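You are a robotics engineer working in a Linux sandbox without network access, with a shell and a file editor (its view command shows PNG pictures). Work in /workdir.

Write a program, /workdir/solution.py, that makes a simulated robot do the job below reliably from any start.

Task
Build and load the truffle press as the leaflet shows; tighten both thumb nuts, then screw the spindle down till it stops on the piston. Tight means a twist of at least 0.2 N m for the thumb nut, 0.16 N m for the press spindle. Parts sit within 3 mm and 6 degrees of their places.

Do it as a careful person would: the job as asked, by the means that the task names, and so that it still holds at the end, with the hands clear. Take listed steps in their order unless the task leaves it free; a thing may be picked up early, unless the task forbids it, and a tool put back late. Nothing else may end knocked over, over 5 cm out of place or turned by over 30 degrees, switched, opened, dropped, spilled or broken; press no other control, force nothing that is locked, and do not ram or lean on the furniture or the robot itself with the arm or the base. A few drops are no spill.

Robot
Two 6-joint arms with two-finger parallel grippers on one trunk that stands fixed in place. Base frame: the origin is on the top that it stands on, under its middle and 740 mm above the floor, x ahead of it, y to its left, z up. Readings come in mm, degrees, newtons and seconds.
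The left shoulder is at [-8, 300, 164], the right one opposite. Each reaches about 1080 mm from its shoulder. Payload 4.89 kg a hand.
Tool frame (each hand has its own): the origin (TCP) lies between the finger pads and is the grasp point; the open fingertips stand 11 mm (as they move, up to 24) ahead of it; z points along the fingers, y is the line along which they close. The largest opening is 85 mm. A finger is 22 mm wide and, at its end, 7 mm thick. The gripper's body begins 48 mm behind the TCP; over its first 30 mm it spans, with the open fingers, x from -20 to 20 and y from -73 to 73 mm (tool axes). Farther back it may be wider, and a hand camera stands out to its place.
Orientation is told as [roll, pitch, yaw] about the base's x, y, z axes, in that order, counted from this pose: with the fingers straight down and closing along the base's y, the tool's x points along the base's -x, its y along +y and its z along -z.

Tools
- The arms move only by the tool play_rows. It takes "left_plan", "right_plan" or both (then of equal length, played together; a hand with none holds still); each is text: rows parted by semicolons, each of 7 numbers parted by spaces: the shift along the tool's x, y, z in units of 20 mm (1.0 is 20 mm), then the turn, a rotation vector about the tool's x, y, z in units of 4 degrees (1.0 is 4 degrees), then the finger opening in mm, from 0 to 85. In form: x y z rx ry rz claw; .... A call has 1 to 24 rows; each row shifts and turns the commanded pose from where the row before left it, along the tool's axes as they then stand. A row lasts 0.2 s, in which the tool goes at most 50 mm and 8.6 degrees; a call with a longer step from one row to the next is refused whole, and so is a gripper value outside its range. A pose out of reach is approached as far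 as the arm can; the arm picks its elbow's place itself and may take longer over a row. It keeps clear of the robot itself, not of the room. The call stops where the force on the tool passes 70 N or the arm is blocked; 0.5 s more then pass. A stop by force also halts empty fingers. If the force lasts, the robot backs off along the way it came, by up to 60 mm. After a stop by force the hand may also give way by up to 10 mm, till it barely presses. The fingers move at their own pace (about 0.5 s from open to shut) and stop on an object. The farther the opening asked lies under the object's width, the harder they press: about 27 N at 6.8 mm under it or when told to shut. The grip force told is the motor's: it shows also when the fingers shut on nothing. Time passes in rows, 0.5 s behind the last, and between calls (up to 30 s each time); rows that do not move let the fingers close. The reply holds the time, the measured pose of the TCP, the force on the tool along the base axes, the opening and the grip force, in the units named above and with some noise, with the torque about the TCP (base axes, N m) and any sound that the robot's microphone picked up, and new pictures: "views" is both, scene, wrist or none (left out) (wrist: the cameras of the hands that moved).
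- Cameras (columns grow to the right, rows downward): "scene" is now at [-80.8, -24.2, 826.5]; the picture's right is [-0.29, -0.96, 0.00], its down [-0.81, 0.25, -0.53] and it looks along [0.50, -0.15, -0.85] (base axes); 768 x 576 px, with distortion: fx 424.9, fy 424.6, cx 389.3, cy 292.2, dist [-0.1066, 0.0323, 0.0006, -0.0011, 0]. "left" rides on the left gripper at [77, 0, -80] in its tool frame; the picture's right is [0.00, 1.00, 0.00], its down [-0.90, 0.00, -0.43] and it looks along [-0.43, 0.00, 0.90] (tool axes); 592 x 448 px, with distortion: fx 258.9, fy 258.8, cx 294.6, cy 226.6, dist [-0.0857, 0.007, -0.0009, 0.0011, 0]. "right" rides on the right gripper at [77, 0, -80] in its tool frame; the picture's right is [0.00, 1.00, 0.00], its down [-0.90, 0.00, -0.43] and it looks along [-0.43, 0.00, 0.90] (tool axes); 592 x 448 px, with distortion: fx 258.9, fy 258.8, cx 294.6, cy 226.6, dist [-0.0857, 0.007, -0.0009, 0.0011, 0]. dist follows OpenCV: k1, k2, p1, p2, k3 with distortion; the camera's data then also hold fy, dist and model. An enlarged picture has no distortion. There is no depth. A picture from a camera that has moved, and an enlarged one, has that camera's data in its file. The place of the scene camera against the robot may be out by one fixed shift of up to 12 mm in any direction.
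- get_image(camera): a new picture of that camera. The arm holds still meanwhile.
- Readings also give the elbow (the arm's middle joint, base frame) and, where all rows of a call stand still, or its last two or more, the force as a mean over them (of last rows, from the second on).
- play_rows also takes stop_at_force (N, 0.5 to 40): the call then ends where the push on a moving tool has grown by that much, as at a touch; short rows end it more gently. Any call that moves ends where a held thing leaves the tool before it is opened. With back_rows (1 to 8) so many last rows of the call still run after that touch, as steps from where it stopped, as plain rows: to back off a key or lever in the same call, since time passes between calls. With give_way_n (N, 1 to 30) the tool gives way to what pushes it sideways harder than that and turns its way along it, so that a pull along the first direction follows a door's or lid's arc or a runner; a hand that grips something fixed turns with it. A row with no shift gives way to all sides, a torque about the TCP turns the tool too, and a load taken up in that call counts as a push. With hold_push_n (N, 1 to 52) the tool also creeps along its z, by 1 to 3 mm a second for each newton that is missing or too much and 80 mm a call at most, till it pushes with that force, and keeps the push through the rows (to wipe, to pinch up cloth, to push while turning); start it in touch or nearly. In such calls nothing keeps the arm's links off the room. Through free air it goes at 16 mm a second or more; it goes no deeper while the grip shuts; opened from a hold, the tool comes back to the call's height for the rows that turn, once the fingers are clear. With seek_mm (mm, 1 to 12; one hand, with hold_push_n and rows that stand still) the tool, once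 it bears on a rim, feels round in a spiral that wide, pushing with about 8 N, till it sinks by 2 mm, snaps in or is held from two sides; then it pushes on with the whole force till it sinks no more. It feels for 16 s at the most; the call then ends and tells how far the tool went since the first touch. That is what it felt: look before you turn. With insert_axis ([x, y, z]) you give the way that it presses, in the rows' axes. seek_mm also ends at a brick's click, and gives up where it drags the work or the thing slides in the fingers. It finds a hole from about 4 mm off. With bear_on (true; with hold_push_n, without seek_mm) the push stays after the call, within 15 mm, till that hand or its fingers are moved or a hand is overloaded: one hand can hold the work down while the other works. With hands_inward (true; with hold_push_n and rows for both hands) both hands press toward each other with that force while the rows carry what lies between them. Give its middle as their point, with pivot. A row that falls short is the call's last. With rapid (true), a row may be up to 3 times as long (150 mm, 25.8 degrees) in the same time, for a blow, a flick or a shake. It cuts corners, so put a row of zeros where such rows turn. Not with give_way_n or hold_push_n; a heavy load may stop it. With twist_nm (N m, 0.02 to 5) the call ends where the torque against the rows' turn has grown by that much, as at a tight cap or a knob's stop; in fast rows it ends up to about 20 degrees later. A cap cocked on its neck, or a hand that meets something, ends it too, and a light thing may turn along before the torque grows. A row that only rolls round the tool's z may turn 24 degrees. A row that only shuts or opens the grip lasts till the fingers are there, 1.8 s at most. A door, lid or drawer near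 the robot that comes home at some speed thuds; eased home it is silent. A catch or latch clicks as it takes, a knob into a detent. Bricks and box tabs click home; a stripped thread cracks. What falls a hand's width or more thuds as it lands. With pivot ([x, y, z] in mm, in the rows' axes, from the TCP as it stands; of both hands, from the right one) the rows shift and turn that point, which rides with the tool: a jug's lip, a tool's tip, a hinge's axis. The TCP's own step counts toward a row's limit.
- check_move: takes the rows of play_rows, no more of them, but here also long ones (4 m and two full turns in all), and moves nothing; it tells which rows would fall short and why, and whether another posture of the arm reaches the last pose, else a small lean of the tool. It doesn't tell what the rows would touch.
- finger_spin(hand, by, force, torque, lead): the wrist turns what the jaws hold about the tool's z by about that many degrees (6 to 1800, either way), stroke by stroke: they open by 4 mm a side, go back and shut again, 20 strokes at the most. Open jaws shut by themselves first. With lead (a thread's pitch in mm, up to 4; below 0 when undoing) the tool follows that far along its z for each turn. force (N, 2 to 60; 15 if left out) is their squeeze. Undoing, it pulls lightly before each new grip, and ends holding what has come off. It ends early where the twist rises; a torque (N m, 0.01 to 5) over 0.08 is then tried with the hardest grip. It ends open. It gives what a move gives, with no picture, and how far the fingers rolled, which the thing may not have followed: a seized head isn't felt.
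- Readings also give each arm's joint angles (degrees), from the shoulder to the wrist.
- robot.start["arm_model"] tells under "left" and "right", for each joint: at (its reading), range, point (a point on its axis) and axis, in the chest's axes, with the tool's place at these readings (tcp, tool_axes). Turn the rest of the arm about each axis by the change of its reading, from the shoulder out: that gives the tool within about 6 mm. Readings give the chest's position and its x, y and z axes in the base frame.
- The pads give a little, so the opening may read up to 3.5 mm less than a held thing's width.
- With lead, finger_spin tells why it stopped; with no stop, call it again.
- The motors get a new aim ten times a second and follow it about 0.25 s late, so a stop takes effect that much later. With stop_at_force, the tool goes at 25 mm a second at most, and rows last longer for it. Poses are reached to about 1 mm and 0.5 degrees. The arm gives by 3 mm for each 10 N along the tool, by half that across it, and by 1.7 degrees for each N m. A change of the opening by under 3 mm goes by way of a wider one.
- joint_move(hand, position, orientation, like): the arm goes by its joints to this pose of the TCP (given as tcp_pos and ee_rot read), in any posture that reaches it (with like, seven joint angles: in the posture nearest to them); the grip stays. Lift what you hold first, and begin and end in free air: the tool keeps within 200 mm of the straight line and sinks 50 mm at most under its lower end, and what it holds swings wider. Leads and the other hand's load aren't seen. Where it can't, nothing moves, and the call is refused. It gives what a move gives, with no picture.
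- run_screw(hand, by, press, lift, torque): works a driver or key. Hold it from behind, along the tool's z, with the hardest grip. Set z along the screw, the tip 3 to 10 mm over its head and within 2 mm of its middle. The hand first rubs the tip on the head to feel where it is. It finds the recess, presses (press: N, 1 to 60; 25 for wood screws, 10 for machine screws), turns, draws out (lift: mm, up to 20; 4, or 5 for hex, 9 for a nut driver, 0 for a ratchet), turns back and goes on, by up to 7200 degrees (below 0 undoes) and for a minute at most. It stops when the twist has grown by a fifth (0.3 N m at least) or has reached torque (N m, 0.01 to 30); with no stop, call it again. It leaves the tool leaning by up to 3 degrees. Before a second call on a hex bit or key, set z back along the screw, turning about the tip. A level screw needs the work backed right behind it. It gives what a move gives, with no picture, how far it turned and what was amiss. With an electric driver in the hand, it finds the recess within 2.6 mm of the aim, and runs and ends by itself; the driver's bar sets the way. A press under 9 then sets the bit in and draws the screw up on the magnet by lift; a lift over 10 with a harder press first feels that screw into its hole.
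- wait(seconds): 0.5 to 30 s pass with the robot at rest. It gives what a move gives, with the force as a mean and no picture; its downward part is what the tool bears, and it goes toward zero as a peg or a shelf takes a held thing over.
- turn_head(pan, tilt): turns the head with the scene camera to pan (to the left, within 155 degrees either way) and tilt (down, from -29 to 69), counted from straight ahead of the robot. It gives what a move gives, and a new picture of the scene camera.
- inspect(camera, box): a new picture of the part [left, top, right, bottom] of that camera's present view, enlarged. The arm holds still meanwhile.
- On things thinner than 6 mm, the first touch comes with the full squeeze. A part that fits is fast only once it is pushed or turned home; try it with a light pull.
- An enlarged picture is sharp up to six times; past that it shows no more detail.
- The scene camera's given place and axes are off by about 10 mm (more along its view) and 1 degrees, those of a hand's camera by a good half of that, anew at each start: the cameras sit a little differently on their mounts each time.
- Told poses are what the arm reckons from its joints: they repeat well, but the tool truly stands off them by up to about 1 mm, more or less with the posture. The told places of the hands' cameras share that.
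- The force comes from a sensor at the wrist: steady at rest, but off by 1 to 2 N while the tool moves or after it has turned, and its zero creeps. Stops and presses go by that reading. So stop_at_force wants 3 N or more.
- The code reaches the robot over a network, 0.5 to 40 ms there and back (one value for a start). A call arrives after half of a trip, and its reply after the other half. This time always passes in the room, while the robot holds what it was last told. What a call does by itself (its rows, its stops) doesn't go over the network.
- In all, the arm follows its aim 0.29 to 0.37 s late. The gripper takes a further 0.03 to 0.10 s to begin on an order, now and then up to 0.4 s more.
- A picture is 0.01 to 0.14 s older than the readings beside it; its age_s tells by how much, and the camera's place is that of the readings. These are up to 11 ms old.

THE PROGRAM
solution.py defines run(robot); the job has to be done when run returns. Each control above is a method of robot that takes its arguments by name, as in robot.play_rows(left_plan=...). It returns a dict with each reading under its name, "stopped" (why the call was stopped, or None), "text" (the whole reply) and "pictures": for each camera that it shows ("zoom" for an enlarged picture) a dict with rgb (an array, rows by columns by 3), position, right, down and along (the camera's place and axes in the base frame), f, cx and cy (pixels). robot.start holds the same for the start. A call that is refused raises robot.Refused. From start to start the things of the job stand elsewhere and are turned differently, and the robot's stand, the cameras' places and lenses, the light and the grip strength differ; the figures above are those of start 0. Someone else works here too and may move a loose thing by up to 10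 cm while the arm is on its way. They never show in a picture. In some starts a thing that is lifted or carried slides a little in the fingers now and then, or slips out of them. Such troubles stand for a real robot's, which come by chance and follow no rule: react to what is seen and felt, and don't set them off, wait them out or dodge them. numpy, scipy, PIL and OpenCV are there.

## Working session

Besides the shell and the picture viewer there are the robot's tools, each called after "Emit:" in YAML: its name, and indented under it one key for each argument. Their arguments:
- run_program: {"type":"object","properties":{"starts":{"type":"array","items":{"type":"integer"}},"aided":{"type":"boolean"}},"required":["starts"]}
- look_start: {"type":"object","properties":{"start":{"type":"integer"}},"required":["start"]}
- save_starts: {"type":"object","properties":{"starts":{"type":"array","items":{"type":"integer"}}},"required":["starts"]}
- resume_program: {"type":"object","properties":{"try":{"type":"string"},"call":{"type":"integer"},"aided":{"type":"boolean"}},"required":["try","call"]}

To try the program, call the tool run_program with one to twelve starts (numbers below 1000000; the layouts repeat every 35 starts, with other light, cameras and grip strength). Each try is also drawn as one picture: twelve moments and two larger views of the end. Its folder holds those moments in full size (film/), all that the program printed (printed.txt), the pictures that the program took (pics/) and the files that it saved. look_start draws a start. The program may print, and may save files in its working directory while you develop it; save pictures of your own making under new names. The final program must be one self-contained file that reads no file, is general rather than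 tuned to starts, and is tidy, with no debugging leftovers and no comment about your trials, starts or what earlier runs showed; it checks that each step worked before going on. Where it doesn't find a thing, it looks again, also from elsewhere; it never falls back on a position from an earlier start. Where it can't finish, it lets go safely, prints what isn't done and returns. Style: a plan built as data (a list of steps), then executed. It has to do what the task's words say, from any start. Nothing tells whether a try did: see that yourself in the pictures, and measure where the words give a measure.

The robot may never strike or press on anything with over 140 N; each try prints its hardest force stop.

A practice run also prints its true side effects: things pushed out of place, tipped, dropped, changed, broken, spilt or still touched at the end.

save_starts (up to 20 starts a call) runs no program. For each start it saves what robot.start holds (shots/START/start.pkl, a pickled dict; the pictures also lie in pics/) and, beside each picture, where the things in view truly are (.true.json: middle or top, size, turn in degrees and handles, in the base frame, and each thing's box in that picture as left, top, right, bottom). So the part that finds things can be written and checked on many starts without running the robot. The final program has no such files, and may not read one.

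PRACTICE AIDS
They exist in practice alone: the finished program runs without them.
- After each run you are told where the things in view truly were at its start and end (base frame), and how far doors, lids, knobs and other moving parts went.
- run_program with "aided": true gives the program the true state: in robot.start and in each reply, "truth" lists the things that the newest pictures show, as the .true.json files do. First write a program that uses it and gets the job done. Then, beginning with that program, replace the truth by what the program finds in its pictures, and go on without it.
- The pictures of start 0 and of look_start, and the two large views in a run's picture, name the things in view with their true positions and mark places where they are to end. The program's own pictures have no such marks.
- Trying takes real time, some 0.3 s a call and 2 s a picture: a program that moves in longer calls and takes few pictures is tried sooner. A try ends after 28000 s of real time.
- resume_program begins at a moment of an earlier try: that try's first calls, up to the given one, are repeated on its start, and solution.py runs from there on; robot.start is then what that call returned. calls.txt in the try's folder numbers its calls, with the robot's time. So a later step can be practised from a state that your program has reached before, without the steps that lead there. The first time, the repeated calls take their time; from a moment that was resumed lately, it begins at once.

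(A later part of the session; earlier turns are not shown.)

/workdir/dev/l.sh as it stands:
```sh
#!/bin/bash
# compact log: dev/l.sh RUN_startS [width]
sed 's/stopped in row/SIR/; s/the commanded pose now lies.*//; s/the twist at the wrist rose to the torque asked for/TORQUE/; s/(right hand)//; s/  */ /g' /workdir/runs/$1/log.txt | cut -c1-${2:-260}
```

```bash
cd /workdir; dev/l.sh 022_start4 300
```

```text
 [261] 680.9 play_r1 [387.9 -203.3 248.9] [0.1 -0.4 -60.6] F[-5.1 1.0 -1.0] M[-0.14 -0.63 -0.15] o40.8 g0.0 
 [262] 685.9 play_r22 [244.1 -432.3 108.0] [-0.4 -18.2 -160.0] F[-6.7 0.7 -0.8] M[-0.1 -0.74 -0.05] o68.8 g0.1 
 FIT[263] spindle s0.69 d[-3.05 -2.91 -0.51 -2.37 2.69 -0. ] at [ 320.74 -400.48 4.93 76.41 0.97 -67.57] err [-0.82 -1.4 0.09] true tilt 77 yaw 164.0
 [264] 687.8 play_r3 [246.2 -432.7 82.3] [-0.8 -20.7 -157.3] F[-6.1 1.0 -0.8] M[-0.14 -0.62 -0.03] o68.8 g0.0 
 [265] 691.1 play_r14 {'stop_at_force': 6} [245.8 -432.6 34.4] [-0.8 -20.7 -157.3] F[0.3 0.1 0.4] M[-0.01 0.03 0.0] o68.8 g0.1 
 [266] 692.3 play_r2 [246.0 -432.6 34.4] [-0.8 -20.7 -157.2] F[-0.7 -0.4 4.0] M[0.11 0.02 -0.02] o46.0 g37.8 
 [268] 698.1 play_r24 [340.4 -327.2 293.5] [-48.0 -38.5 161.0] F[1.4 -2.5 -0.3] M[0.05 0.09 0.17] o46.0 g37.0 
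 [269] 701.5 play_r14 [387.1 -265.0 292.9] [-178.9 -83.2 -111.3] F[4.3 -4.2 -0.1] M[-0.29 -0.07 0.87] o46.0 g37.1 
 FIT[270] spindle inhand s0.59 d[ 1.06 0.59 2.32 -0.02 1.81 0. ] at [ 389.27 -257.96 206.37 2.01 0.13 159.81] err [-1.38 -0.31 0.84] true tilt 1 yaw 56.0
 FIT[270] spindle inhand s0.59 d[ 1.04 0.59 2.33 -0.04 1.81 -0. ] at [ 389.28 -257.94 206.39 2.01 0.13 159.83] err [-1.37 -0.3 0.86] true tilt 1 yaw 56.0
 FIT[271] crossbar s0.72 d[-0.65 0.95 0. 0. 0. 0.88] at [ 388.07 -256.59 166. 0. 0. 90.51] err [-0.93 -1.59 0. ] true tilt 0 yaw -90.0
 [272] 704.5 play_r2 [385.6 -267.0 294.1] [179.3 -80.9 -109.5] F[4.5 -3.9 -0.4] M[-0.25 -0.1 0.89] o46.0 g37.4 
 [273] 706.3 play_r6 {'stop_at_force': 10} [385.4 -267.1 271.4] [179.5 -81.0 -109.7] F[-0.9 0.5 -0.5] M[-0.05 0.04 -0.12] o46.0 g37.5 
 [274] 707.7 play_r4 [384.6 -266.6 270.1] [-178.6 -81.6 -111.6] F[-0.3 0.6 -0.4] M[-0.07 0.02 -0.06] o46.0 g37.5 
 [275] 709.1 play_r4 [385.6 -266.9 270.2] [179.3 -81.0 -109.5] F[-0.5 0.3 -0.2] M[-0.11 0.05 -0.07] o46.0 g37.5 
 [276] 710.4 play_r4 [384.6 -266.4 269.8] [179.3 -81.0 -109.5] F[-0.1 0.3 -0.4] M[-0.08 0.02 -0.02] o46.0 g37.9 
 [277] 712.8 play_r10 {'stop_at_force': 8} [385.3 -265.2 259.3] [179.0 -81.1 -109.3] F[5.9 6.8 7.8] M[-0.36 -0.34 0.01] o45.6 g37.8 SIR 9 : TOUCH; 
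 [278] 714.4 play_r2 [385.4 -265.1 259.3] [178.8 -81.0 -109.0] F[-0.3 0.2 -0.1] M[0.02 0.0 -0.06] o57.6 g0.2 
 [279] 716.4 play_r7 [384.5 -265.8 304.5] [178.8 -81.0 -109.0] F[0.2 0.0 0.0] M[-0.01 -0.01 -0.01] o57.6 g0.2 
 FIT[280] spindle s0.63 d[ 1.88 -0.62 0.5 -0.1 0.36 -0. ] at [ 388.67 -254.7 173.5 -0.1 0.36 90.51] err [-0.41 0.72 1. ] true tilt 0 yaw 56.0
== [280] t=716.4 Done: spindle in the crossbar
 [282] 718.0 play_r2 [384.2 -266.4 347.6] [178.7 -81.2 -108.9] F[0.3 0.1 -1.3] M[0.18 -0.08 0.01] o57.6 g0.0 
 [283] 723.3 play_r24 [253.7 -226.0 347.9] [-13.8 54.6 -71.4] F[-3.0 2.4 -0.4] M[-0.09 -0.19 -0.16] o69.6 g0.0 
 [284] 728.7 play_r24 [388.0 -257.7 348.0] [-0.1 -0.1 90.5] F[2.0 2.9 -0.4] M[-0.34 0.16 0.05] o69.6 g0.0 
 [285] 729.7 play_r2 [388.0 -257.7 348.0] [-0.1 -0.1 90.5] F[1.6 2.6 -0.3] M[-0.31 0.12 0.05] o69.6 g0.1 
 FIT[286] spindle s0.62 d[ 1.55 -0.45 0. 0. 0. -0. ] at [ 388.51 -255.04 173. 0. 0. 90.51] err [-0.5 0.1 0.5] true tilt 0 yaw 56.0
 FIT[286] spindle s0.67 d[ 3.18 -2.41 0.23 -1.27 -1.19 -0. ] at [ 390.46 -253.38 173.23 -1.28 -1.19 90.52] err [0.41 0.76 0.72] true tilt 0 yaw 56.0
 [287] 734.8 play_r4 [387.9 -256.5 297.7] [-1.3 -1.1 90.5] F[2.3 2.8 0.1] M[-0.32 0.22 0.06] o69.6 g0.0 
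 [288] 737.0 play_r8 {'stop_at_force': 6} [387.8 -256.4 273.0] [-1.3 -1.2 90.5] F[0.0 0.0 -0.2] M[0.0 0.0 -0.01] o69.6 g0.1 
 [289] 738.8 play_r2 [388.6 -256.5 273.2] [-1.4 -1.2 90.5] F[2.4 0.3 0.0] M[-0.01 0.04 -0.01] o47.5 g37.5 
 [290] 794.4 finger1 {'by': 900 'force': 15 'torque': 0.25 'lead': 3} [388.7 -255.7 266.1] [1.3 1.3 -89.3] F[-6.5 1.2 -0.2] M[-0.16 -0.79 -0.19] o69.6 g0.2 fingers rolled: 900.0 | strokes: 6
 [291] 871.9 finger1 {'by': 900 'force': 15 'torque': 0.25 'lead': 3} [389.4 -255.9 260.5] [1.5 -1.0 -18.0] F[-4.3 0.5 -0.8] M[-0.07 -0.52 -0.11] o69.6 g0.0 fingers rolled: 850.0 | strokes: 7 | stopped: TORQUE
 [292] 873.3 play_r2 [389.4 -255.9 260.8] [1.5 -1.0 -18.0] F[-4.3 0.6 -0.4] M[-0.05 -0.54 -0.12] o46.8 g37.5 
 [293] 874.6 play_r24 {'twist_nm': 0.25} [389.4 -255.9 260.8] [1.5 -1.0 -18.0] F[0.0 0.2 -0.1] M[-0.04 -0.01 0.04] o46.8 g37.5 SIR 3 : the torque grew by the amount asked; the commanded pose is now the measured one
 [294] 886.4 finger1 {'by': 900 'force': 15 'torque': 0.25 'lead': 3} [389.6 -255.8 261.0] [1.4 -1.0 -19.8] F[0.2 0.2 -0.6] M[-0.03 0.03 -0.01] o69.6 g0.1 fingers rolled: 1.0 | strokes: 2 | stopped: TORQUE
 [295] 888.2 play_r2 [389.7 -255.7 261.3] [1.4 -1.0 -19.8] F[0.0 0.0 0.0] M[0.01 -0.01 -0.01] o46.4 g37.7 
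 [296] 889.7 play_r24 {'twist_nm': 0.25} [389.7 -255.7 261.3] [1.4 -1.0 -20.2] F[0.1 0.3 0.3] M[-0.03 0.02 -0.13] o46.4 g37.9 SIR 4 : the torque grew by the amount asked; the commanded pose is now the measured one
 [297] 901.3 finger1 {'by': 900 'force': 15 'torque': 0.25 'lead': 3} [389.5 -255.5 261.6] [1.3 -0.9 -22.7] F[0.1 0.0 -0.1] M[0.0 0.02 0.0] o68.4 g0.0 fingers rolled: 0.0 | strokes: 2 | stopped: TORQUE
 [298] 903.0 play_r2 [389.6 -255.8 262.1] [1.3 -0.9 -22.6] F[-0.4 -0.2 0.3] M[0.02 -0.06 0.01] o46.4 g37.5 
 [299] 904.5 play_r24 {'twist_nm': 0.25} [389.6 -255.8 262.1] [1.3 -0.9 -23.0] F[-0.2 -0.4 0.5] M[0.07 -0.02 -0.11] o46.4 g37.8 SIR 4 : the torque grew by the amount asked; the commanded pose is now the measured one
 [300] 916.4 finger1 {'by': 900 'force': 15 'torque': 0.25 'lead': 3} [389.4 -255.7 262.3] [1.1 -1.0 -25.4] F[0.1 -0.6 -0.4] M[0.09 0.02 0.0] o68.8 g0.1 fingers rolled: 0.0 | strokes: 2 | stopped: TORQUE
 [301] 918.2 play_r2 [389.5 -255.3 262.7] [1.1 -1.0 -25.3] F[0.2 -0.1 -0.2] M[0.01 0.02 -0.01] o46.4 g38.0 
 [302] 919.7 play_r24 {'twist_nm': 0.25} [389.5 -255.3 262.7] [1.0 -1.0 -25.8] F[0.3 0.4 0.2] M[-0.06 0.04 -0.14] o46.4 g37.4 SIR 5 : the torque grew by the amount asked; the commanded pose is now the measured one
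 [303] 931.3 finger1 {'by': 900 'force': 15 'torque': 0.25 'lead': 3} [389.3 -255.3 262.9] [0.9 -1.1 -29.3] F[0.0 0.3 0.1] M[-0.05 0.0 0.0] o68.8 g0.1 fingers rolled: 0.0 | strokes: 2 | stopped: TORQUE
 [304] 933.0 play_r2 [389.5 -255.4 263.5] [0.8 -1.1 -29.3] F[0.2 -0.4 0.1] M[0.04 0.02 0.01] o46.8 g37.8 
 [305] 934.6 play_r24 {'twist_nm': 0.25} [389.5 -255.4 263.5] [0.8 -1.1 -29.7] F[0.1 0.5 0.4] M[-0.05 0.03 -0.12] o46.8 g38.0 SIR 5 : the torque grew by the amount asked; the commanded pose is now the measured one
 [306] 946.4 finger1 {'by': 900 'force': 15 'torque': 0.25 'lead': 3} [389.4 -255.4 263.8] [0.7 -1.3 -31.1] F[0.5 0.2 0.0] M[-0.02 0.06 0.0] o68.8 g0.0 fingers rolled: 0.0 | strokes: 2 | stopped: TORQUE
 [307] 948.2 play_r2 [389.3 -255.3 264.0] [0.6 -1.3 -31.0] F[0.1 0.4 0.1] M[-0.05 0.04 -0.01] o46.8 g37.8 
 [308] 949.5 play_r24 {'twist_nm': 0.25} [389.3 -255.3 264.0] [0.6 -1.3 -31.4] F[-0.4 -0.1 0.6] M[0.02 -0.04 -0.1] o46.8 g37.8 SIR 4 : the torque grew by the amount asked; the commanded pose is now the measured one
 [309] 961.4 finger1 {'by': 900 'force': 15 'torque': 0.25 'lead': 3} [389.3 -255.4 264.3] [0.5 -1.4 -34.0] F[0.1 0.3 0.0] M[-0.05 0.02 0.0] o69.1 g0.0 fingers rolled: 0.0 | strokes: 2 | stopped: TORQUE
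 [310] 963.2 play_r2 [389.4 -255.4 265.0] [0.5 -1.4 -34.0] F[0.0 -0.2 0.0] M[0.03 0.02 0.02] o47.2 g37.7 
 [311] 964.7 play_r24 {'twist_nm': 0.25} [389.3 -255.4 265.0] [0.5 -1.4 -34.4] F[-0.7 -0.1 0.0] M[0.01 -0.07 -0.13] o47.2 g37.7 SIR 5 : the torque grew by the amount asked; the commanded pose is now the measured one
 [312] 976.0 finger1 {'by': 900 'force': 15 'torque': 0.25 'lead': 3} [389.3 -255.5 265.5] [0.5 -1.5 -37.9] F[-0.5 0.3 0.3] M[-0.04 -0.06 0.0] o70.3 g0.0 fingers rolled: 0.0 | strokes: 2 | stopped: TORQUE
 [313] 977.1 play_r2 [389.4 -255.6 265.8] [0.6 -1.5 -37.9] F[-0.4 0.2 0.3] M[-0.03 -0.04 -0.01] o47.2 g37.3 
 [314] 978.6 play_r24 {'twist_nm': 0.25} [389.4 -255.6 265.8] [0.6 -1.5 -38.1] F[-0.7 -0.3 -0.2] M[0.06 -0.08 -0.1] o47.2 g37.3 SIR 4 : the torque grew by the amount asked; the commanded pose is now the measured one
 [315] 989.9 finger1 {'by': 900 'force': 15 'torque': 0.25 'lead': 3} [389.4 -255.7 266.2] [0.5 -1.6 -40.9] F[-0.1 -0.1 -0.4] M[0.02 -0.02 0.0] o70.3 g0.1 fingers rolled: 0.0 | strokes: 2 | stopped: TORQUE
 [316] 991.6 play_r2 [389.4 -255.7 266.4] [0.6 -1.6 -40.9] F[-0.2 0.2 0.1] M[-0.05 -0.01 -0.01] o47.5 g37.9 
 [317] 993.2 play_r24 {'twist_nm': 0.25} [389.4 -255.7 266.4] [0.6 -1.6 -41.2] F[0.3 0.0 -0.1] M[0.02 0.06 -0.11] o47.5 g37.3 SIR 4 : the torque grew by the amount asked; the commanded pose is now the measured one
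 [318] 1004.8 finger1 {'by': 900 'force': 15 'torque': 0.25 'lead': 3} [389.3 -255.7 266.7] [0.7 -1.7 -43.9] F[-0.5 0.0 0.0] M[0.0 -0.06 0.01] o70.3 g0.1 fingers rolled: 0.0 | strokes: 2 | stopped: TORQUE
 [319] 1006.5 play_r2 [389.3 -255.7 267.3] [0.8 -1.7 -43.9] F[-0.2 -0.1 0.2] M[0.01 -0.02 0.0] o47.2 g37.3 
 [320] 1008.0 play_r24 {'twist_nm': 0.25} [389.3 -255.7 267.3] [0.8 -1.7 -44.3] F[-0.1 0.4 -0.4] M[-0.04 0.0 -0.14] o47.2 g37.3 SIR 4 : the torque grew by the amount asked; the commanded pose is now the measured one
 [321] 1019.9 finger1 {'by': 900 'force': 15 'torque': 0.25 'lead': 3} [389.1 -255.7 267.8] [1.0 -1.7 -47.2] F[0.1 0.0 0.0] M[0.0 0.02 -0.01] o70.0 g0.1 fingers rolled: 0.0 | strokes: 2 | stopped: TORQUE
 [322] 1021.6 play_r2 [389.1 -255.7 268.0] [1.0 -1.7 -47.2] F[0.0 -0.2 0.2] M[0.03 0.0 0.0] o47.2 g37.8 
 [323] 1023.1 play_r24 {'twist_nm': 0.25} [389.1 -255.8 268.0] [1.0 -1.7 -47.6] F[0.2 -0.2 0.1] M[0.04 0.05 -0.12] o47.2 g37.6 SIR 4 : the torque grew by the amount asked; the commanded pose is now the measured one
 [324] 1034.9 finger1 {'by': 900 'force': 15 'torque': 0.25 'lead': 3} [389.1 -255.8 268.4] [1.1 -1.7 -49.1] F[0.2 -0.6 -0.4] M[0.08 0.02 0.0] o69.6 g0.0 fingers rolled: 0.0 | strokes: 2 | stopped: TORQUE
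 [325] 1036.7 play_r2 [388.8 -255.9 268.9] [1.2 -1.7 -49.1] F[-0.1 -0.9 -0.5] M[0.11 0.01 0.0] o46.8 g37.2 
 [326] 1038.2 play_r24 {'twist_nm': 0.25} [388.8 -256.0 268.9] [1.2 -1.7 -49.5] F[-1.1 0.3 0.1] M[-0.02 -0.13 -0.1] o46.8 g37.7 SIR 3 : the torque grew by the amount asked; the commanded pose is now the measured one
 [327] 1039.3 play_r2 [388.8 -256.0 268.9] [1.2 -1.7 -49.0] F[-0.5 0.8 0.2] M[-0.13 -0.06 0.0] o61.6 g0.1 
 [328] 1041.3 play_r7 [388.4 -255.9 313.6] [1.2 -1.7 -49.0] F[0.3 0.3 0.4] M[-0.05 0.05 0.0] o61.6 g0.1 
== [328] t=1041.3 Trouble: the spindle does not get tight
 [329] 1043.3 play_r7 [388.3 -255.9 358.3] [1.2 -1.7 -49.0] F[-0.8 0.5 0.0] M[-0.07 -0.11 -0.01] o61.6 g0.1 
 [331] 1044.2 play_r1 [388.4 -255.9 358.3] [1.2 -1.7 -49.0] F[-0.1 0.2 0.0] M[-0.03 -0.02 0.0] o61.6 g0.1 
 [332] 1047.4 play_r13 [185.5 -61.9 329.5] [0.0 0.0 10.0] F[1.5 0.2 0.8] M[-0.05 0.17 0.07] o85.2 g0.2 
 [335] 1050.7 play_r13 [398.0 -60.1 329.8] [0.0 -0.1 -29.0] F[0.2 0.2 0.3] M[-0.04 0.02 0.03] o85.2 g0.0 
 [338] 1055.4 play_r20 [415.9 -18.0 329.8] [0.2 0.3 -130.9] F[-2.2 0.4 0.7] M[-0.08 -0.27 -0.03] o85.2 g0.1 
 [341] 1058.6 play_r13 [277.0 -197.3 329.7] [-0.2 0.0 -90.3] F[-1.7 1.0 0.2] M[-0.15 -0.22 -0.02] o85.2 g0.1 
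 [344] 1063.2 play_r19 [284.9 -278.0 330.3] [0.1 -0.2 2.1] F[1.9 0.6 1.0] M[-0.09 0.24 0.06] o85.2 g0.0 
 [347] 1068.7 play_r24 [448.6 -332.3 330.6] [0.1 -0.3 157.8] F[5.5 -1.0 0.5] M[0.12 0.66 0.15] o85.2 g0.1 
 [348] 1069.9 play_r3 [448.5 -332.4 330.7] [0.1 -0.3 157.8] F[5.8 -0.8 0.6] M[0.1 0.7 0.15] o85.2 g0.0 
 [351] 1073.8 play_r16 [291.7 -399.5 329.7] [-0.2 0.1 90.2] F[4.8 -0.7 0.2] M[0.09 0.59 0.11] o85.2 g0.0 
 [354] 1076.8 play_r12 [450.0 -554.9 329.9] [-0.2 0.0 126.7] F[4.6 -0.6 0.2] M[0.06 0.55 0.15] o85.2 g0.1 
 [357] 1081.6 play_r20 [420.2 -641.2 329.5] [-0.1 0.0 30.2] F[2.4 0.1 0.7] M[-0.01 0.29 0.09] o85.2 g0.0 
 [360] 1085.1 play_r14 [201.8 -620.3 329.9] [0.1 0.1 -17.8] F[0.5 0.0 0.5] M[0.0 0.04 0.04] o85.2 g0.0 
 SURVEY[361] 10 views 6s cam [ 0.64 1.05 -4.1 -0.34 0.07 -0.05] frame [ 388 -254 95]; stand [ 460 -425 20]
 [363] 1091.3 play_r1 [201.6 -620.5 333.1] [0.1 0.1 -17.8] F[1.0 -0.5 0.3] M[0.06 0.12 0.04] o85.2 g0.0 
 [364] 1095.5 play_r18 [387.9 -253.1 332.7] [-1.3 -1.3 82.6] F[3.6 -0.3 0.8] M[0.04 0.42 0.13] o69.1 g0.0 
 FIT[365] spindle s0.65 d[-2.58 0.17 -0. -0. 0. -0. ] at [ 390.46 -253.36 157.94 -1.28 -1.19 82.66] err [1.3 0.93 0.42] true tilt 0 yaw 51.0
 [366] 1097.1 play_r4 [387.6 -255.4 283.0] [-1.2 -1.3 82.6] F[4.2 -0.9 0.6] M[0.12 0.5 0.15] o69.1 g0.1 
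 [367] 1099.3 play_r8 {'stop_at_force': 6} [387.7 -255.5 258.3] [-1.2 -1.3 82.6] F[0.2 0.5 0.4] M[-0.07 0.04 0.0] o69.1 g0.0 
 [368] 1100.7 play_r2 [387.9 -255.3 259.0] [-1.3 -1.3 82.6] F[0.6 0.2 3.4] M[-0.03 0.08 0.0] o47.5 g37.8 
 [369] 1112.0 finger1 {'by': 900 'force': 15 'torque': 0.25 'lead': 3} [387.9 -255.5 259.3] [-1.2 -1.1 79.9] F[-0.7 0.6 -0.5] M[-0.09 -0.1 -0.02] o70.3 g0.1 fingers rolled: 0.0 | strokes: 2 | stopped: TORQUE
 [370] 1113.7 play_r2 [388.1 -255.7 259.4] [-1.2 -1.1 79.9] F[-0.7 0.4 -0.2] M[-0.05 -0.1 -0.02] o47.5 g37.5 
 [371] 1115.4 play_r24 {'twist_nm': 0.25} [388.1 -255.7 259.4] [-1.2 -1.1 79.5] F[0.5 0.5 0.1] M[-0.05 0.07 -0.12] o47.5 g37.5 SIR 4 : the torque grew by the amount asked; the commanded pose is now the measured one
 [372] 1127.0 finger1 {'by': 900 'force': 15 'torque': 0.25 'lead': 3} [388.1 -255.8 259.7] [-0.9 -1.1 77.2] F[0.4 0.1 -0.4] M[-0.01 0.06 0.01] o70.3 g0.0 fingers rolled: 0.0 | strokes: 2 | stopped: TORQUE
 [373] 1128.7 play_r2 [388.2 -255.8 260.4] [-1.0 -1.1 77.2] F[0.3 0.3 -0.2] M[-0.04 0.04 -0.01] o47.5 g37.7 
 [374] 1130.2 play_r24 {'twist_nm': 0.25} [388.2 -255.8 260.4] [-1.0 -1.1 76.7] F[0.0 0.3 0.0] M[-0.02 0.01 -0.14] o47.5 g38.4 SIR 4 : the torque grew by the amount asked; the commanded pose is now the measured one
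 [375] 1142.1 finger1 {'by': 900 'force': 15 'torque': 0.25 'lead': 3} [388.2 -255.6 260.7] [-0.9 -1.0 73.1] F[-0.1 -0.8 0.4] M[0.11 -0.02 0.0] o70.0 g0.1 fingers rolled: 0.0 | strokes: 2 | stopped: TORQUE
 [376] 1143.2 play_r2 [388.0 -255.6 261.1] [-0.9 -1.0 73.1] F[-0.3 -0.7 0.6] M[0.09 -0.03 0.0] o47.2 g37.6 
 [377] 1144.8 play_r24 {'twist_nm': 0.25} [388.0 -255.6 261.1] [-0.9 -1.0 72.7] F[0.0 0.5 0.1] M[-0.05 0.01 -0.13] o47.2 g37.7 SIR 5 : the torque grew by the amount asked; the commanded pose is now the measured one
 [378] 1156.1 finger1 {'by': 900 'force': 15 'torque': 0.25 'lead': 3} [388.1 -255.5 261.5] [-0.8 -1.0 69.7] F[-0.7 0.1 -0.3] M[0.0 -0.11 0.0] o69.6 g0.2 fingers rolled: 0.0 | strokes: 2 | stopped: TORQUE
 [379] 1157.8 play_r2 [388.0 -255.4 261.7] [-0.9 -1.0 69.7] F[-0.2 0.1 -0.4] M[-0.01 -0.01 0.0] o46.8 g37.1 
 [380] 1159.5 play_r24 {'twist_nm': 0.25} [388.0 -255.4 261.7] [-0.9 -1.0 69.4] F[0.1 0.5 0.6] M[-0.05 0.02 -0.1] o46.8 g37.1 SIR 4 : the torque grew by the amount asked; the commanded pose is now the measured one
 [381] 1171.4 finger1 {'by': 900 'force': 15 'torque': 0.25 'lead': 3} [388.1 -255.2 262.1] [-0.8 -1.0 66.7] F[0.4 0.4 0.1] M[-0.04 0.06 0.0] o69.1 g0.1 fingers rolled: 0.0 | strokes: 2 | stopped: TORQUE
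 [382] 1172.8 play_r2 [388.1 -255.0 262.3] [-0.8 -1.0 66.7] F[-0.3 0.6 0.3] M[-0.08 -0.03 -0.02] o46.0 g37.8 
 [383] 1174.5 play_r24 {'twist_nm': 0.25} [388.1 -255.0 262.3] [-0.8 -1.0 66.4] F[-0.1 -0.4 0.1] M[0.06 -0.01 -0.1] o46.0 g38.0 SIR 5 : the torque grew by the amount asked; the commanded pose is now the measured one
< truncated lines 106-168 >
...8.0 -253.7 265.0] [-0.6 -0.7 59.4] F[-0.3 -0.5 -1.0] M[0.07 -0.06 0.0] o69.6 g0.0 fingers rolled: 0.0 | strokes: 2 | stopped: TORQUE
 [466] 1441.5 play_r2 [387.9 -253.8 265.1] [-0.6 -0.8 59.4] F[0.0 -0.1 -0.5] M[0.01 0.0 0.0] o46.4 g37.3 
 [467] 1443.1 play_r24 {'twist_nm': 0.25} [387.9 -253.8 265.1] [-0.6 -0.8 59.0] F[-0.1 -0.1 0.2] M[0.01 -0.02 -0.13] o46.4 g37.6 SIR 4 : the torque grew by the amount asked; the commanded pose is now the measured one
 [468] 1454.7 finger1 {'by': 900 'force': 15 'torque': 0.25 'lead': 3} [388.0 -253.6 265.6] [-0.7 -0.8 55.8] F[-0.4 0.0 0.0] M[0.0 -0.05 0.01] o69.1 g0.1 fingers rolled: 0.0 | strokes: 2 | stopped: TORQUE
 [469] 1456.4 play_r2 [388.1 -253.3 265.9] [-0.7 -0.8 55.8] F[-0.3 -0.1 -0.7] M[-0.01 -0.04 0.01] o46.0 g37.0 
 [470] 1458.1 play_r24 {'twist_nm': 0.25} [388.1 -253.3 265.9] [-0.7 -0.8 55.4] F[0.1 -0.4 0.2] M[0.06 0.01 -0.13] o46.0 g37.5 SIR 4 : the torque grew by the amount asked; the commanded pose is now the measured one
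 [471] 1469.9 finger1 {'by': 900 'force': 15 'torque': 0.25 'lead': 3} [388.0 -253.0 266.2] [-0.6 -0.7 53.4] F[-0.3 0.3 1.1] M[-0.03 -0.04 -0.01] o68.0 g0.0 fingers rolled: 0.0 | strokes: 2 | stopped: TORQUE
 [472] 1471.7 play_r2 [388.0 -253.2 266.5] [-0.6 -0.7 53.5] F[0.8 -0.1 0.6] M[0.02 0.07 0.0] o46.0 g36.9 
 [473] 1473.0 play_r24 {'twist_nm': 0.25} [388.0 -253.2 266.5] [-0.6 -0.7 53.1] F[-0.3 0.1 -0.1] M[0.0 -0.06 -0.13] o46.0 g37.5 SIR 4 : the torque grew by the amount asked; the commanded pose is now the measured one
 [474] 1474.2 play_r2 [388.0 -253.2 266.5] [-0.6 -0.7 53.3] F[-0.6 0.2 0.1] M[-0.04 -0.08 0.0] o61.2 g0.0 
 [475] 1476.2 play_r7 [387.6 -253.4 311.4] [-0.6 -0.7 53.3] F[-0.1 0.5 -0.3] M[-0.06 0.0 0.0] o61.2 g0.1 
== [475] t=1476.2 Trouble: the spindle does not get tight
 [476] 1478.1 play_r7 [387.7 -253.2 356.4] [-0.6 -0.7 53.3] F[-0.1 0.3 0.1] M[-0.03 -0.01 -0.01] o61.2 g0.0 
 [478] 1479.0 play_r1 [387.7 -253.2 356.4] [-0.6 -0.7 53.3] F[0.2 -0.5 0.3] M[0.06 0.04 -0.01] o61.2 g0.0 
 [479] 1482.0 play_r12 [184.6 -62.6 329.9] [-0.1 -0.1 10.3] F[-2.2 -0.1 0.2] M[0.02 -0.27 -0.02] o85.2 g0.2 
 [482] 1485.2 play_r13 [398.0 -60.4 329.1] [-0.1 0.2 -28.7] F[-3.5 0.9 -0.1] M[-0.13 -0.43 -0.06] o85.2 g0.1 
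 [485] 1489.9 play_r20 [416.0 -18.1 329.7] [0.0 0.1 -131.1] F[-5.9 0.4 -0.3] M[-0.05 -0.71 -0.14] o85.2 g0.0 
 [488] 1493.2 play_r13 [277.0 -198.5 329.6] [-0.1 0.0 -89.9] F[-5.6 0.7 0.4] M[-0.09 -0.7 -0.12] o85.2 g0.0 
 [491] 1497.7 play_r19 [285.1 -278.3 330.0] [-0.1 0.2 2.1] F[-2.3 0.9 -0.2] M[-0.12 -0.27 -0.04] o85.2 g0.2 
 [494] 1503.2 play_r24 [448.4 -333.3 330.3] [0.2 -0.2 157.9] F[1.3 0.0 0.3] M[-0.01 0.15 0.05] o85.2 g0.1 
 [495] 1504.4 play_r3 [448.4 -333.3 330.4] [0.2 -0.1 157.8] F[1.3 -0.4 0.3] M[0.05 0.17 0.05] o85.2 g0.0 
 [498] 1508.3 play_r16 [291.3 -399.1 329.8] [-0.1 0.0 90.0] F[0.6 -0.5 0.6] M[0.08 0.07 0.03] o85.2 g0.1 
 [501] 1511.3 play_r12 [450.1 -554.5 329.8] [-0.1 -0.1 127.2] F[2.0 -0.2 0.4] M[0.02 0.26 0.05] o85.2 g0.0 
 [504] 1516.0 play_r20 [420.1 -640.6 330.1] [0.0 -0.1 29.9] F[-0.8 0.3 0.6] M[-0.04 -0.09 -0.03] o85.2 g0.1 
 [507] 1519.5 play_r14 [201.6 -620.0 330.2] [0.1 0.1 -17.8] F[-2.6 0.0 0.0] M[0.02 -0.3 -0.06] o85.2 g0.1 
 SURVEY[508] 10 views 5s cam [-0.61 1.18 -4.08 -0.32 0.18 -0.04] frame [ 387 -256 95]; stand [ 460 -425 20]
 [510] 1524.8 play_r1 [201.8 -620.2 333.3] [0.1 0.0 -17.8] F[-2.6 1.1 -0.1] M[-0.14 -0.3 -0.05] o85.2 g0.1 
 [511] 1528.9 play_r18 [387.3 -256.3 332.9] [-1.4 -0.8 81.3] F[0.5 0.3 -0.2] M[-0.03 0.05 0.02] o69.1 g0.1 
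 FIT[512] spindle s0.39 d[ 1.57 -0.01 0.02 0. -0. -0. ] at [ 389.64 -253.55 158.05 -1.28 -1.19 71.56] err [1.41 1.24 0.53] true tilt 0 yaw 39.0
 FIT[512] spindle s0.37 d[ 2.41 -2.38 0.75 -1.57 -0.7 0. ] at [ 392.14 -253.4 158.85 -2.85 -1.9 71.59] err [2.49 1.32 1.27] true tilt 0 yaw 39.0
 [513] 1530.8 play_r4 [387.4 -254.7 283.2] [-1.4 -0.8 81.3] F[0.1 -0.1 0.8] M[0.01 0.01 0.04] o69.1 g0.0 
 [514] 1533.0 play_r8 {'stop_at_force': 6} [387.5 -254.9 257.7] [-1.4 -0.8 81.3] F[0.6 0.5 -0.2] M[-0.06 0.08 0.01] o69.1 g0.0 
 [515] 1534.8 play_r2 [386.5 -254.6 257.9] [-1.3 -0.9 81.4] F[-2.0 -2.4 0.5] M[-0.14 0.15 0.03] o46.4 g37.3 
 [516] 1546.6 finger1 {'by': 900 'force': 15 'torque': 0.25 'lead': 3} [386.2 -254.6 258.0] [-1.1 -1.0 79.8] F[0.2 0.3 -0.3] M[-0.05 0.03 -0.01] o68.4 g0.0 fingers rolled: 0.0 | strokes: 2 | stopped: TORQUE
 [517] 1548.4 play_r2 [386.3 -254.7 258.4] [-1.0 -1.0 79.8] F[0.4 0.8 -0.1] M[-0.1 0.04 -0.01] o46.4 g37.4 
 [518] 1549.9 play_r24 {'twist_nm': 0.25} [386.3 -254.7 258.4] [-1.0 -1.0 79.4] F[-0.1 -0.1 0.2] M[0.03 -0.01 -0.12] o46.4 g38.1 SIR 4 : the torque grew by the amount asked; the commanded pose is now the measured one
 [519] 1561.7 finger1 {'by': 900 'force': 15 'torque': 0.25 'lead': 3} [386.5 -254.4 258.8] [-0.8 -0.9 77.4] F[-0.3 -0.4 -0.2] M[0.07 -0.02 0.0] o68.8 g0.0 fingers rolled: 0.0 | strokes: 2 | stopped: TORQUE
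 [520] 1563.5 play_r2 [386.6 -254.4 259.2] [-0.7 -0.9 77.4] F[-0.4 -0.5 -0.2] M[0.09 -0.04 0.0] o46.8 g37.4 
 [521] 1564.8 play_r24 {'twist_nm': 0.25} [386.6 -254.4 259.2] [-0.7 -0.9 76.9] F[0.7 0.1 0.0] M[0.0 0.09 -0.14] o46.8 g37.7 SIR 4 : the torque grew by the amount asked; the commanded pose is now the measured one
 [522] 1576.6 finger1 {'by': 900 'force': 15 'torque': 0.25 'lead': 3} [386.5 -254.3 259.3] [-0.6 -0.8 75.4] F[0.3 0.6 -0.5] M[-0.09 0.03 0.0] o69.1 g0.1 fingers rolled: 0.0 | strokes: 2 | stopped: TORQUE
 [523] 1577.8 play_r2 [386.5 -254.3 259.7] [-0.6 -0.7 75.5] F[0.2 0.1 0.4] M[-0.02 0.04 -0.01] o47.2 g37.9 
 [524] 1579.0 play_r24 {'twist_nm': 0.25} [386.5 -254.3 259.7] [-0.6 -0.7 75.2] F[-0.1 0.4 -0.5] M[-0.04 -0.01 -0.12] o47.2 g37.4 SIR 4 : the torque grew by the amount asked; the commanded pose is now the measured one
 [525] 1590.6 finger1 {'by': 900 'force': 15 'torque': 0.25 'lead': 3} [386.7 -254.2 260.2] [-0.5 -0.7 72.6] F[-0.3 1.1 -0.2] M[-0.16 -0.03 -0.01] o70.0 g0.2 fingers rolled: 1.0 | strokes: 2 | stopped: TORQUE
 [526] 1592.3 play_r2 [386.7 -254.2 260.6] [-0.5 -0.7 72.6] F[-0.5 0.1 -0.6] M[-0.02 -0.05 -0.01] o47.2 g37.7 
 [527] 1593.8 play_r24 {'twist_nm': 0.25} [386.7 -254.2 260.6] [-0.5 -0.7 72.2] F[0.4 0.0 -0.1] M[0.02 0.05 -0.14] o47.2 g37.4 SIR 4 : the torque grew by the amount asked; the commanded pose is now the measured one
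 [528] 1605.4 finger1 {'by': 900 'force': 15 'torque': 0.25 'lead': 3} [387.1 -253.7 260.8] [-0.4 -0.6 69.4] F[0.4 -0.1 0.2] M[0.0 0.05 0.0] o69.1 g0.1 fingers rolled: 0.0 | strokes: 2 | stopped: TORQUE
 [529] 1607.1 play_r2 [387.1 -253.7 261.2] [-0.4 -0.6 69.4] F[0.5 -0.3 0.0] M[0.04 0.06 0.0] o47.5 g37.7 
 [530] 1608.8 play_r24 {'twist_nm': 0.25} [387.1 -253.7 261.2] [-0.4 -0.6 69.2] F[-0.3 0.1 0.0] M[-0.03 -0.02 -0.08] o47.5 g37.4 SIR 4 : the torque grew by the amount asked; the commanded pose is now the measured one
 [531] 1620.6 finger1 {'by': 900 'force': 15 'torque': 0.25 'lead': 3} [387.0 -254.5 261.6] [-0.4 -0.6 67.3] F[0.1 0.4 0.4] M[-0.07 0.01 0.01] o70.3 g0.0 fingers rolled: 0.0 | strokes: 2 | stopped: TORQUE
 [532] 1622.4 play_r2 [386.9 -254.4 262.1] [-0.5 -0.6 67.3] F[-0.1 0.4 0.3] M[-0.06 0.0 0.0] o47.5 g37.7 
 [533] 1624.0 play_r24 {'twist_nm': 0.25} [387.0 -254.5 262.1] [-0.5 -0.6 66.9] F[-0.5 -0.3 0.6] M[0.05 -0.07 -0.13] o47.5 g37.9 SIR 4 : the torque grew by the amount asked; the commanded pose is now the measured one
 [534] 1635.8 finger1 {'by': 900 'force': 15 'torque': 0.25 'lead': 3} [386.9 -254.1 262.6] [-0.5 -0.6 64.2] F[0.2 -0.3 -0.1] M[0.04 0.03 -0.01] o70.3 g0.1 fingers rolled: 0.0 | strokes: 2 | stopped: TORQUE
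 [535] 1637.2 play_r2 [386.9 -254.1 263.0] [-0.5 -0.6 64.2] F[-0.7 -0.3 0.4] M[0.04 -0.1 -0.01] o47.2 g37.8 
 [536] 1638.7 play_r24 {'twist_nm': 0.25} [386.9 -254.0 263.0] [-0.5 -0.6 64.2] F[-0.1 0.4 0.1] M[-0.06 -0.03 0.03] o47.2 g37.8 SIR 4 : the torque grew by the amount asked; the commanded pose is now the measured one
 [537] 1650.6 finger1 {'by': 900 'force': 15 'torque': 0.25 'lead': 3} [387.1 -253.8 263.3] [-0.6 -0.6 61.2] F[-0.2 0.4 0.2] M[-0.06 -0.03 0.0] o70.0 g0.0 fingers rolled: 0.0 | strokes: 2 | stopped: TORQUE
 [538] 1652.4 play_r2 [387.1 -253.8 263.8] [-0.6 -0.6 61.2] F[0.1 0.4 0.3] M[-0.08 0.04 0.01] o47.2 g37.4 
 [539] 1653.9 play_r24 {'twist_nm': 0.25} [387.1 -253.8 263.8] [-0.6 -0.6 60.7] F[0.1 -0.4 -0.1] M[0.07 0.01 -0.13] o47.2 g37.6 SIR 5 : the torque grew by the amount asked; the commanded pose is now the measured one
 [540] 1665.5 finger1 {'by': 900 'force': 15 'torque': 0.25 'lead': 3} [387.6 -253.7 264.2] [-0.6 -0.6 57.5] F[0.0 -0.3 0.1] M[0.03 0.0 0.0] o69.6 g0.0 fingers rolled: 0.0 | strokes: 2 | stopped: TORQUE
 [541] 1666.7 play_r2 [387.6 -253.7 264.5] [-0.7 -0.7 57.5] F[-0.4 -0.2 0.5] M[0.01 -0.04 -0.01] o46.8 g37.6 
 [542] 1668.2 play_r24 {'twist_nm': 0.25} [387.6 -253.7 264.5] [-0.7 -0.7 57.1] F[-0.1 -0.3 0.3] M[0.04 -0.02 -0.12] o46.8 g37.4 SIR 5 : the torque grew by the amount asked; the commanded pose is now the measured one
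 [543] 1679.5 finger1 {'by': 900 'force': 15 'torque': 0.25 'lead': 3} [387.6 -253.5 264.9] [-0.7 -0.7 54.2] F[0.0 -0.1 0.1] M[0.01 0.01 0.0] o69.1 g0.2 fingers rolled: 0.0 | strokes: 2 | stopped: TORQUE
 [544] 1681.2 play_r2 [387.6 -253.4 265.3] [-0.7 -0.7 54.2] F[-0.1 0.0 0.6] M[-0.01 -0.03 0.0] o46.4 g37.8 
 [545] 1682.9 play_r24 {'twist_nm': 0.25} [387.6 -253.5 265.3] [-0.7 -0.7 53.7] F[0.1 0.1 -0.4] M[-0.01 0.0 -0.15] o46.4 g37.6 SIR 4 : the torque grew by the amount asked; the commanded pose is now the measured one
 [546] 1694.8 finger1 {'by': 900 'force': 15 'torque': 0.25 'lead': 3} [387.9 -253.5 265.5] [-0.7 -0.6 50.3] F[-0.4 0.2 -0.9] M[-0.02 -0.05 0.0] o68.0 g0.3 fingers rolled: 0.0 | strokes: 2 | stopped: TORQUE
 [547] 1696.5 play_r2 [387.9 -253.5 265.9] [-0.7 -0.6 50.3] F[-0.3 0.3 -0.1] M[-0.04 -0.03 0.01] o46.0 g37.4 
 [548] 1698.0 play_r24 {'twist_nm': 0.25} [387.9 -253.5 265.9] [-0.7 -0.6 50.3] F[0.2 -0.2 0.0] M[0.0 0.02 0.03] o46.0 g37.8 SIR 4 : the torque grew by the amount asked; the commanded pose is now the measured one
 [549] 1699.2 play_r2 [387.9 -253.5 265.9] [-0.7 -0.6 50.3] F[-0.1 -0.2 -0.3] M[0.03 -0.01 0.01] o61.2 g0.0 
 [550] 1701.2 play_r7 [387.7 -253.1 310.7] [-0.7 -0.6 50.3] F[-0.6 -0.8 -0.3] M[0.12 -0.09 -0.01] o61.2 g0.1 
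== [550] t=1701.2 Trouble: the spindle does not get tight
 [551] 1703.2 play_r7 [387.6 -253.2 355.2] [-0.7 -0.6 50.3] F[0.3 0.0 0.1] M[0.0 0.04 -0.02] o61.2 g0.0 
 [553] 1704.0 play_r1 [387.6 -253.2 355.2] [-0.7 -0.6 50.3] F[0.3 -0.3 0.1] M[0.04 0.03 -0.02] o61.2 g0.1 
 [554] 1707.0 play_r12 [185.5 -61.7 329.7] [0.0 -0.2 10.2] F[-1.4 -0.2 0.0] M[0.03 -0.18 -0.03] o85.2 g0.0 
 [557] 1710.3 play_r13 [398.5 -60.6 330.4] [0.0 0.2 -29.1] F[-3.0 0.4 -0.2] M[-0.06 -0.37 -0.08] o85.2 g0.1 
 [560] 1715.0 play_r20 [415.6 -18.5 330.0] [-0.1 -0.3 -130.8] F[-5.7 0.5 0.7] M[-0.07 -0.72 -0.14] o85.2 g0.0 
 [563] 1718.3 play_r13 [277.1 -198.5 329.5] [0.1 0.0 -90.2] F[-4.2 0.9 -0.4] M[-0.11 -0.51 -0.12] o85.2 g0.0 
 [566] 1722.8 play_r19 [285.1 -278.0 329.9] [0.0 0.0 1.8] F[-2.2 0.4 -0.3] M[-0.05 -0.29 -0.06] o85.2 g0.1 
 [569] 1728.3 play_r24 [448.0 -332.8 329.8] [-0.1 -0.2 157.6] F[2.3 -0.4 0.1] M[0.05 0.27 0.05] o85.2 g0.0 
 [570] 1729.5 play_r3 [448.0 -332.8 329.8] [-0.1 -0.2 157.6] F[2.0 -0.2 0.1] M[0.02 0.22 0.05] o85.2 g0.1 
 [573] 1733.3 play_r16 [291.2 -399.0 329.2] [0.1 0.1 90.0] F[1.2 0.4 0.6] M[-0.04 0.15 0.03] o85.2 g0.1 
 [576] 1736.6 play_r13 [450.1 -554.7 329.9] [0.0 -0.2 127.1] F[1.6 -0.5 0.3] M[0.07 0.18 0.04] o85.2 g0.1 
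 [579] 1741.2 play_r20 [419.9 -640.1 329.9] [-0.1 0.0 30.1] F[-0.7 0.3 -0.3] M[-0.03 -0.09 -0.02] o85.2 g0.0 
 [582] 1744.7 play_r14 [201.8 -620.5 329.4] [0.3 -0.1 -17.8] F[-2.6 0.5 0.2] M[-0.06 -0.34 -0.06] o85.2 g0.1 
 SURVEY[583] 10 views 4s cam [ 0.45 3.74 -3.53 0.03 0.07 -0.04] frame [ 388 -256 95]; stand [ 460 -425 20]
 [585] 1748.7 play_r1 [201.8 -620.6 332.7] [0.3 -0.1 -17.8] F[-2.5 0.2 -0.5] M[-0.02 -0.31 -0.07] o85.2 g0.2 
== [585] t=1748.7 Trouble: the robot refused play_rows: row 23 steps farther than a row can; nothing moved
 [587] 1749.7 play_r1 [201.8 -620.6 332.6] [0.3 -0.1 -17.8] F[-2.3 0.2 0.2] M[-0.03 -0.27 -0.07] o69.1 g0.1 
 [588] 1751.5 play_r6 [201.7 -620.7 329.6] [0.3 -0.1 -17.8] F[-2.7 0.7 0.4] M[-0.1 -0.35 -0.07] o85.2 g0.1 
 [591] 1755.0 play_r14 [419.1 -640.2 330.0] [-0.2 0.2 29.8] F[-0.8 0.1 -0.2] M[-0.02 -0.1 -0.02] o85.2 g0.1 
 [594] 1759.7 play_r20 [449.3 -555.3 330.1] [0.1 0.3 126.8] F[2.0 -0.9 0.6] M[0.13 0.22 0.04] o85.2 g0.0 
 [597] 1762.9 play_r13 [291.5 -399.8 329.6] [0.2 0.0 90.1] F[1.0 0.0 0.1] M[-0.01 0.11 0.02] o85.2 g0.0 
 [600] 1766.8 play_r16 [447.3 -332.9 329.7] [-0.2 -0.1 158.1] F[2.4 -0.4 0.3] M[0.04 0.29 0.06] o85.2 g0.1 
 [603] 1772.3 play_r24 [284.9 -278.0 330.2] [0.1 -0.2 2.1] F[-2.0 -0.1 0.3] M[0.04 -0.25 -0.05] o85.2 g0.1 
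 [604] 1773.5 play_r3 [285.0 -278.0 330.2] [0.1 -0.2 2.2] F[-1.6 0.2 0.5] M[-0.02 -0.2 -0.04] o85.2 g0.0 
 [607] 1778.0 play_r19 [277.1 -198.8 330.3] [-0.1 -0.1 -89.8] F[-4.2 0.8 0.2] M[-0.1 -0.54 -0.11] o85.2 g0.1 
 [610] 1781.2 play_r13 [416.4 -18.5 330.7] [-0.2 0.3 -130.9] F[-5.2 0.4 -0.1] M[-0.05 -0.63 -0.14] o85.2 g0.0 
 [613] 1785.9 play_r20 [397.8 -60.4 330.0] [0.1 0.2 -29.2] F[-2.6 0.2 -0.2] M[-0.02 -0.31 -0.07] o85.2 g0.1 
 [616] 1789.2 play_r13 [185.6 -62.3 330.1] [-0.3 0.0 10.0] F[-0.8 0.4 0.4] M[-0.06 -0.09 -0.04] o85.2 g0.0 
Traceback (most recent call last):
 File "solution.py", line 1662, in run
 try: (work if 'work' in globals() else _run)(robot)
 ~~~~~~~~~~~~~~~~~~~~~~~~~~~~~~~~~~~~~~~^^^^^^^
 File "solution.py", line 1679, in work
 go_on(resumed(robot), 14)
 ~~~~~^^^^^^^^^^^^^^^^^^^^
 File "solution.py", line 1668, in go_on
 w.attempt(action, details); print('Done:', name)
 ~~~~~~~~~^^^^^^^^^^^^^^^^^
 File "solution.py", line 1398, in attempt
 self.survey()
 ~~~~~~~~~~~^^
 File "solution.py", line 1265, in survey
 self.bench.take_in(views)
 ~~~~~~~~~~~~~~~~~~^^^^^^^
 File "solution.py", line 1638, in take_in
 _take_in(self, views, *a)
 ~~~~~~~~^^^^^^^^^^^^^^^^^
 File "solution.py", line 756, in take_in
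 fits.append(fit(best_views(views, self.frame, 5), self.frame, ON_TABLE, self.but(self.frame), reaches=(4, 2, 1)))
 ~~~^^^^^^^^^^^^^^^^^^^^^^^^^^^^^^^^^^^^^^^^^^^^^^^^^^^^^^^^^^^^^^^^^^^^^^^^^^^^^^^^^^^^^^^^^^^^^^^^^
 File "solution.py", line 470, in fit
 values = difference(about, start @ inverse(own)) * (np.asarray(spread) > 0)
 ~~~~~~~~~~^^^^^^^^^^^^^^^^^^^^^^^^^^^^^
 File "solution.py", line 57, in difference
 return np.r_[change[:3, 3], Rotation.from_matrix(change[:3, :3]).as_rotvec(degrees=True)]
 ~~~~~~~~~~~~~~~~~~~~^^^^^^^^^^^^^^^^
 File "scipy/spatial/transform/_rotation.pyx", line 1143, in scipy.spatial.transform._rotation.Rotation.from_matrix
ValueError: Non-positive determinant (left-handed or null coordinate frame) in rotation matrix 0: [[ 0.03 -2.61 0. ]
 [ -2.61 249.16 0. ]
 [ 0. 0. 1. ]].
```

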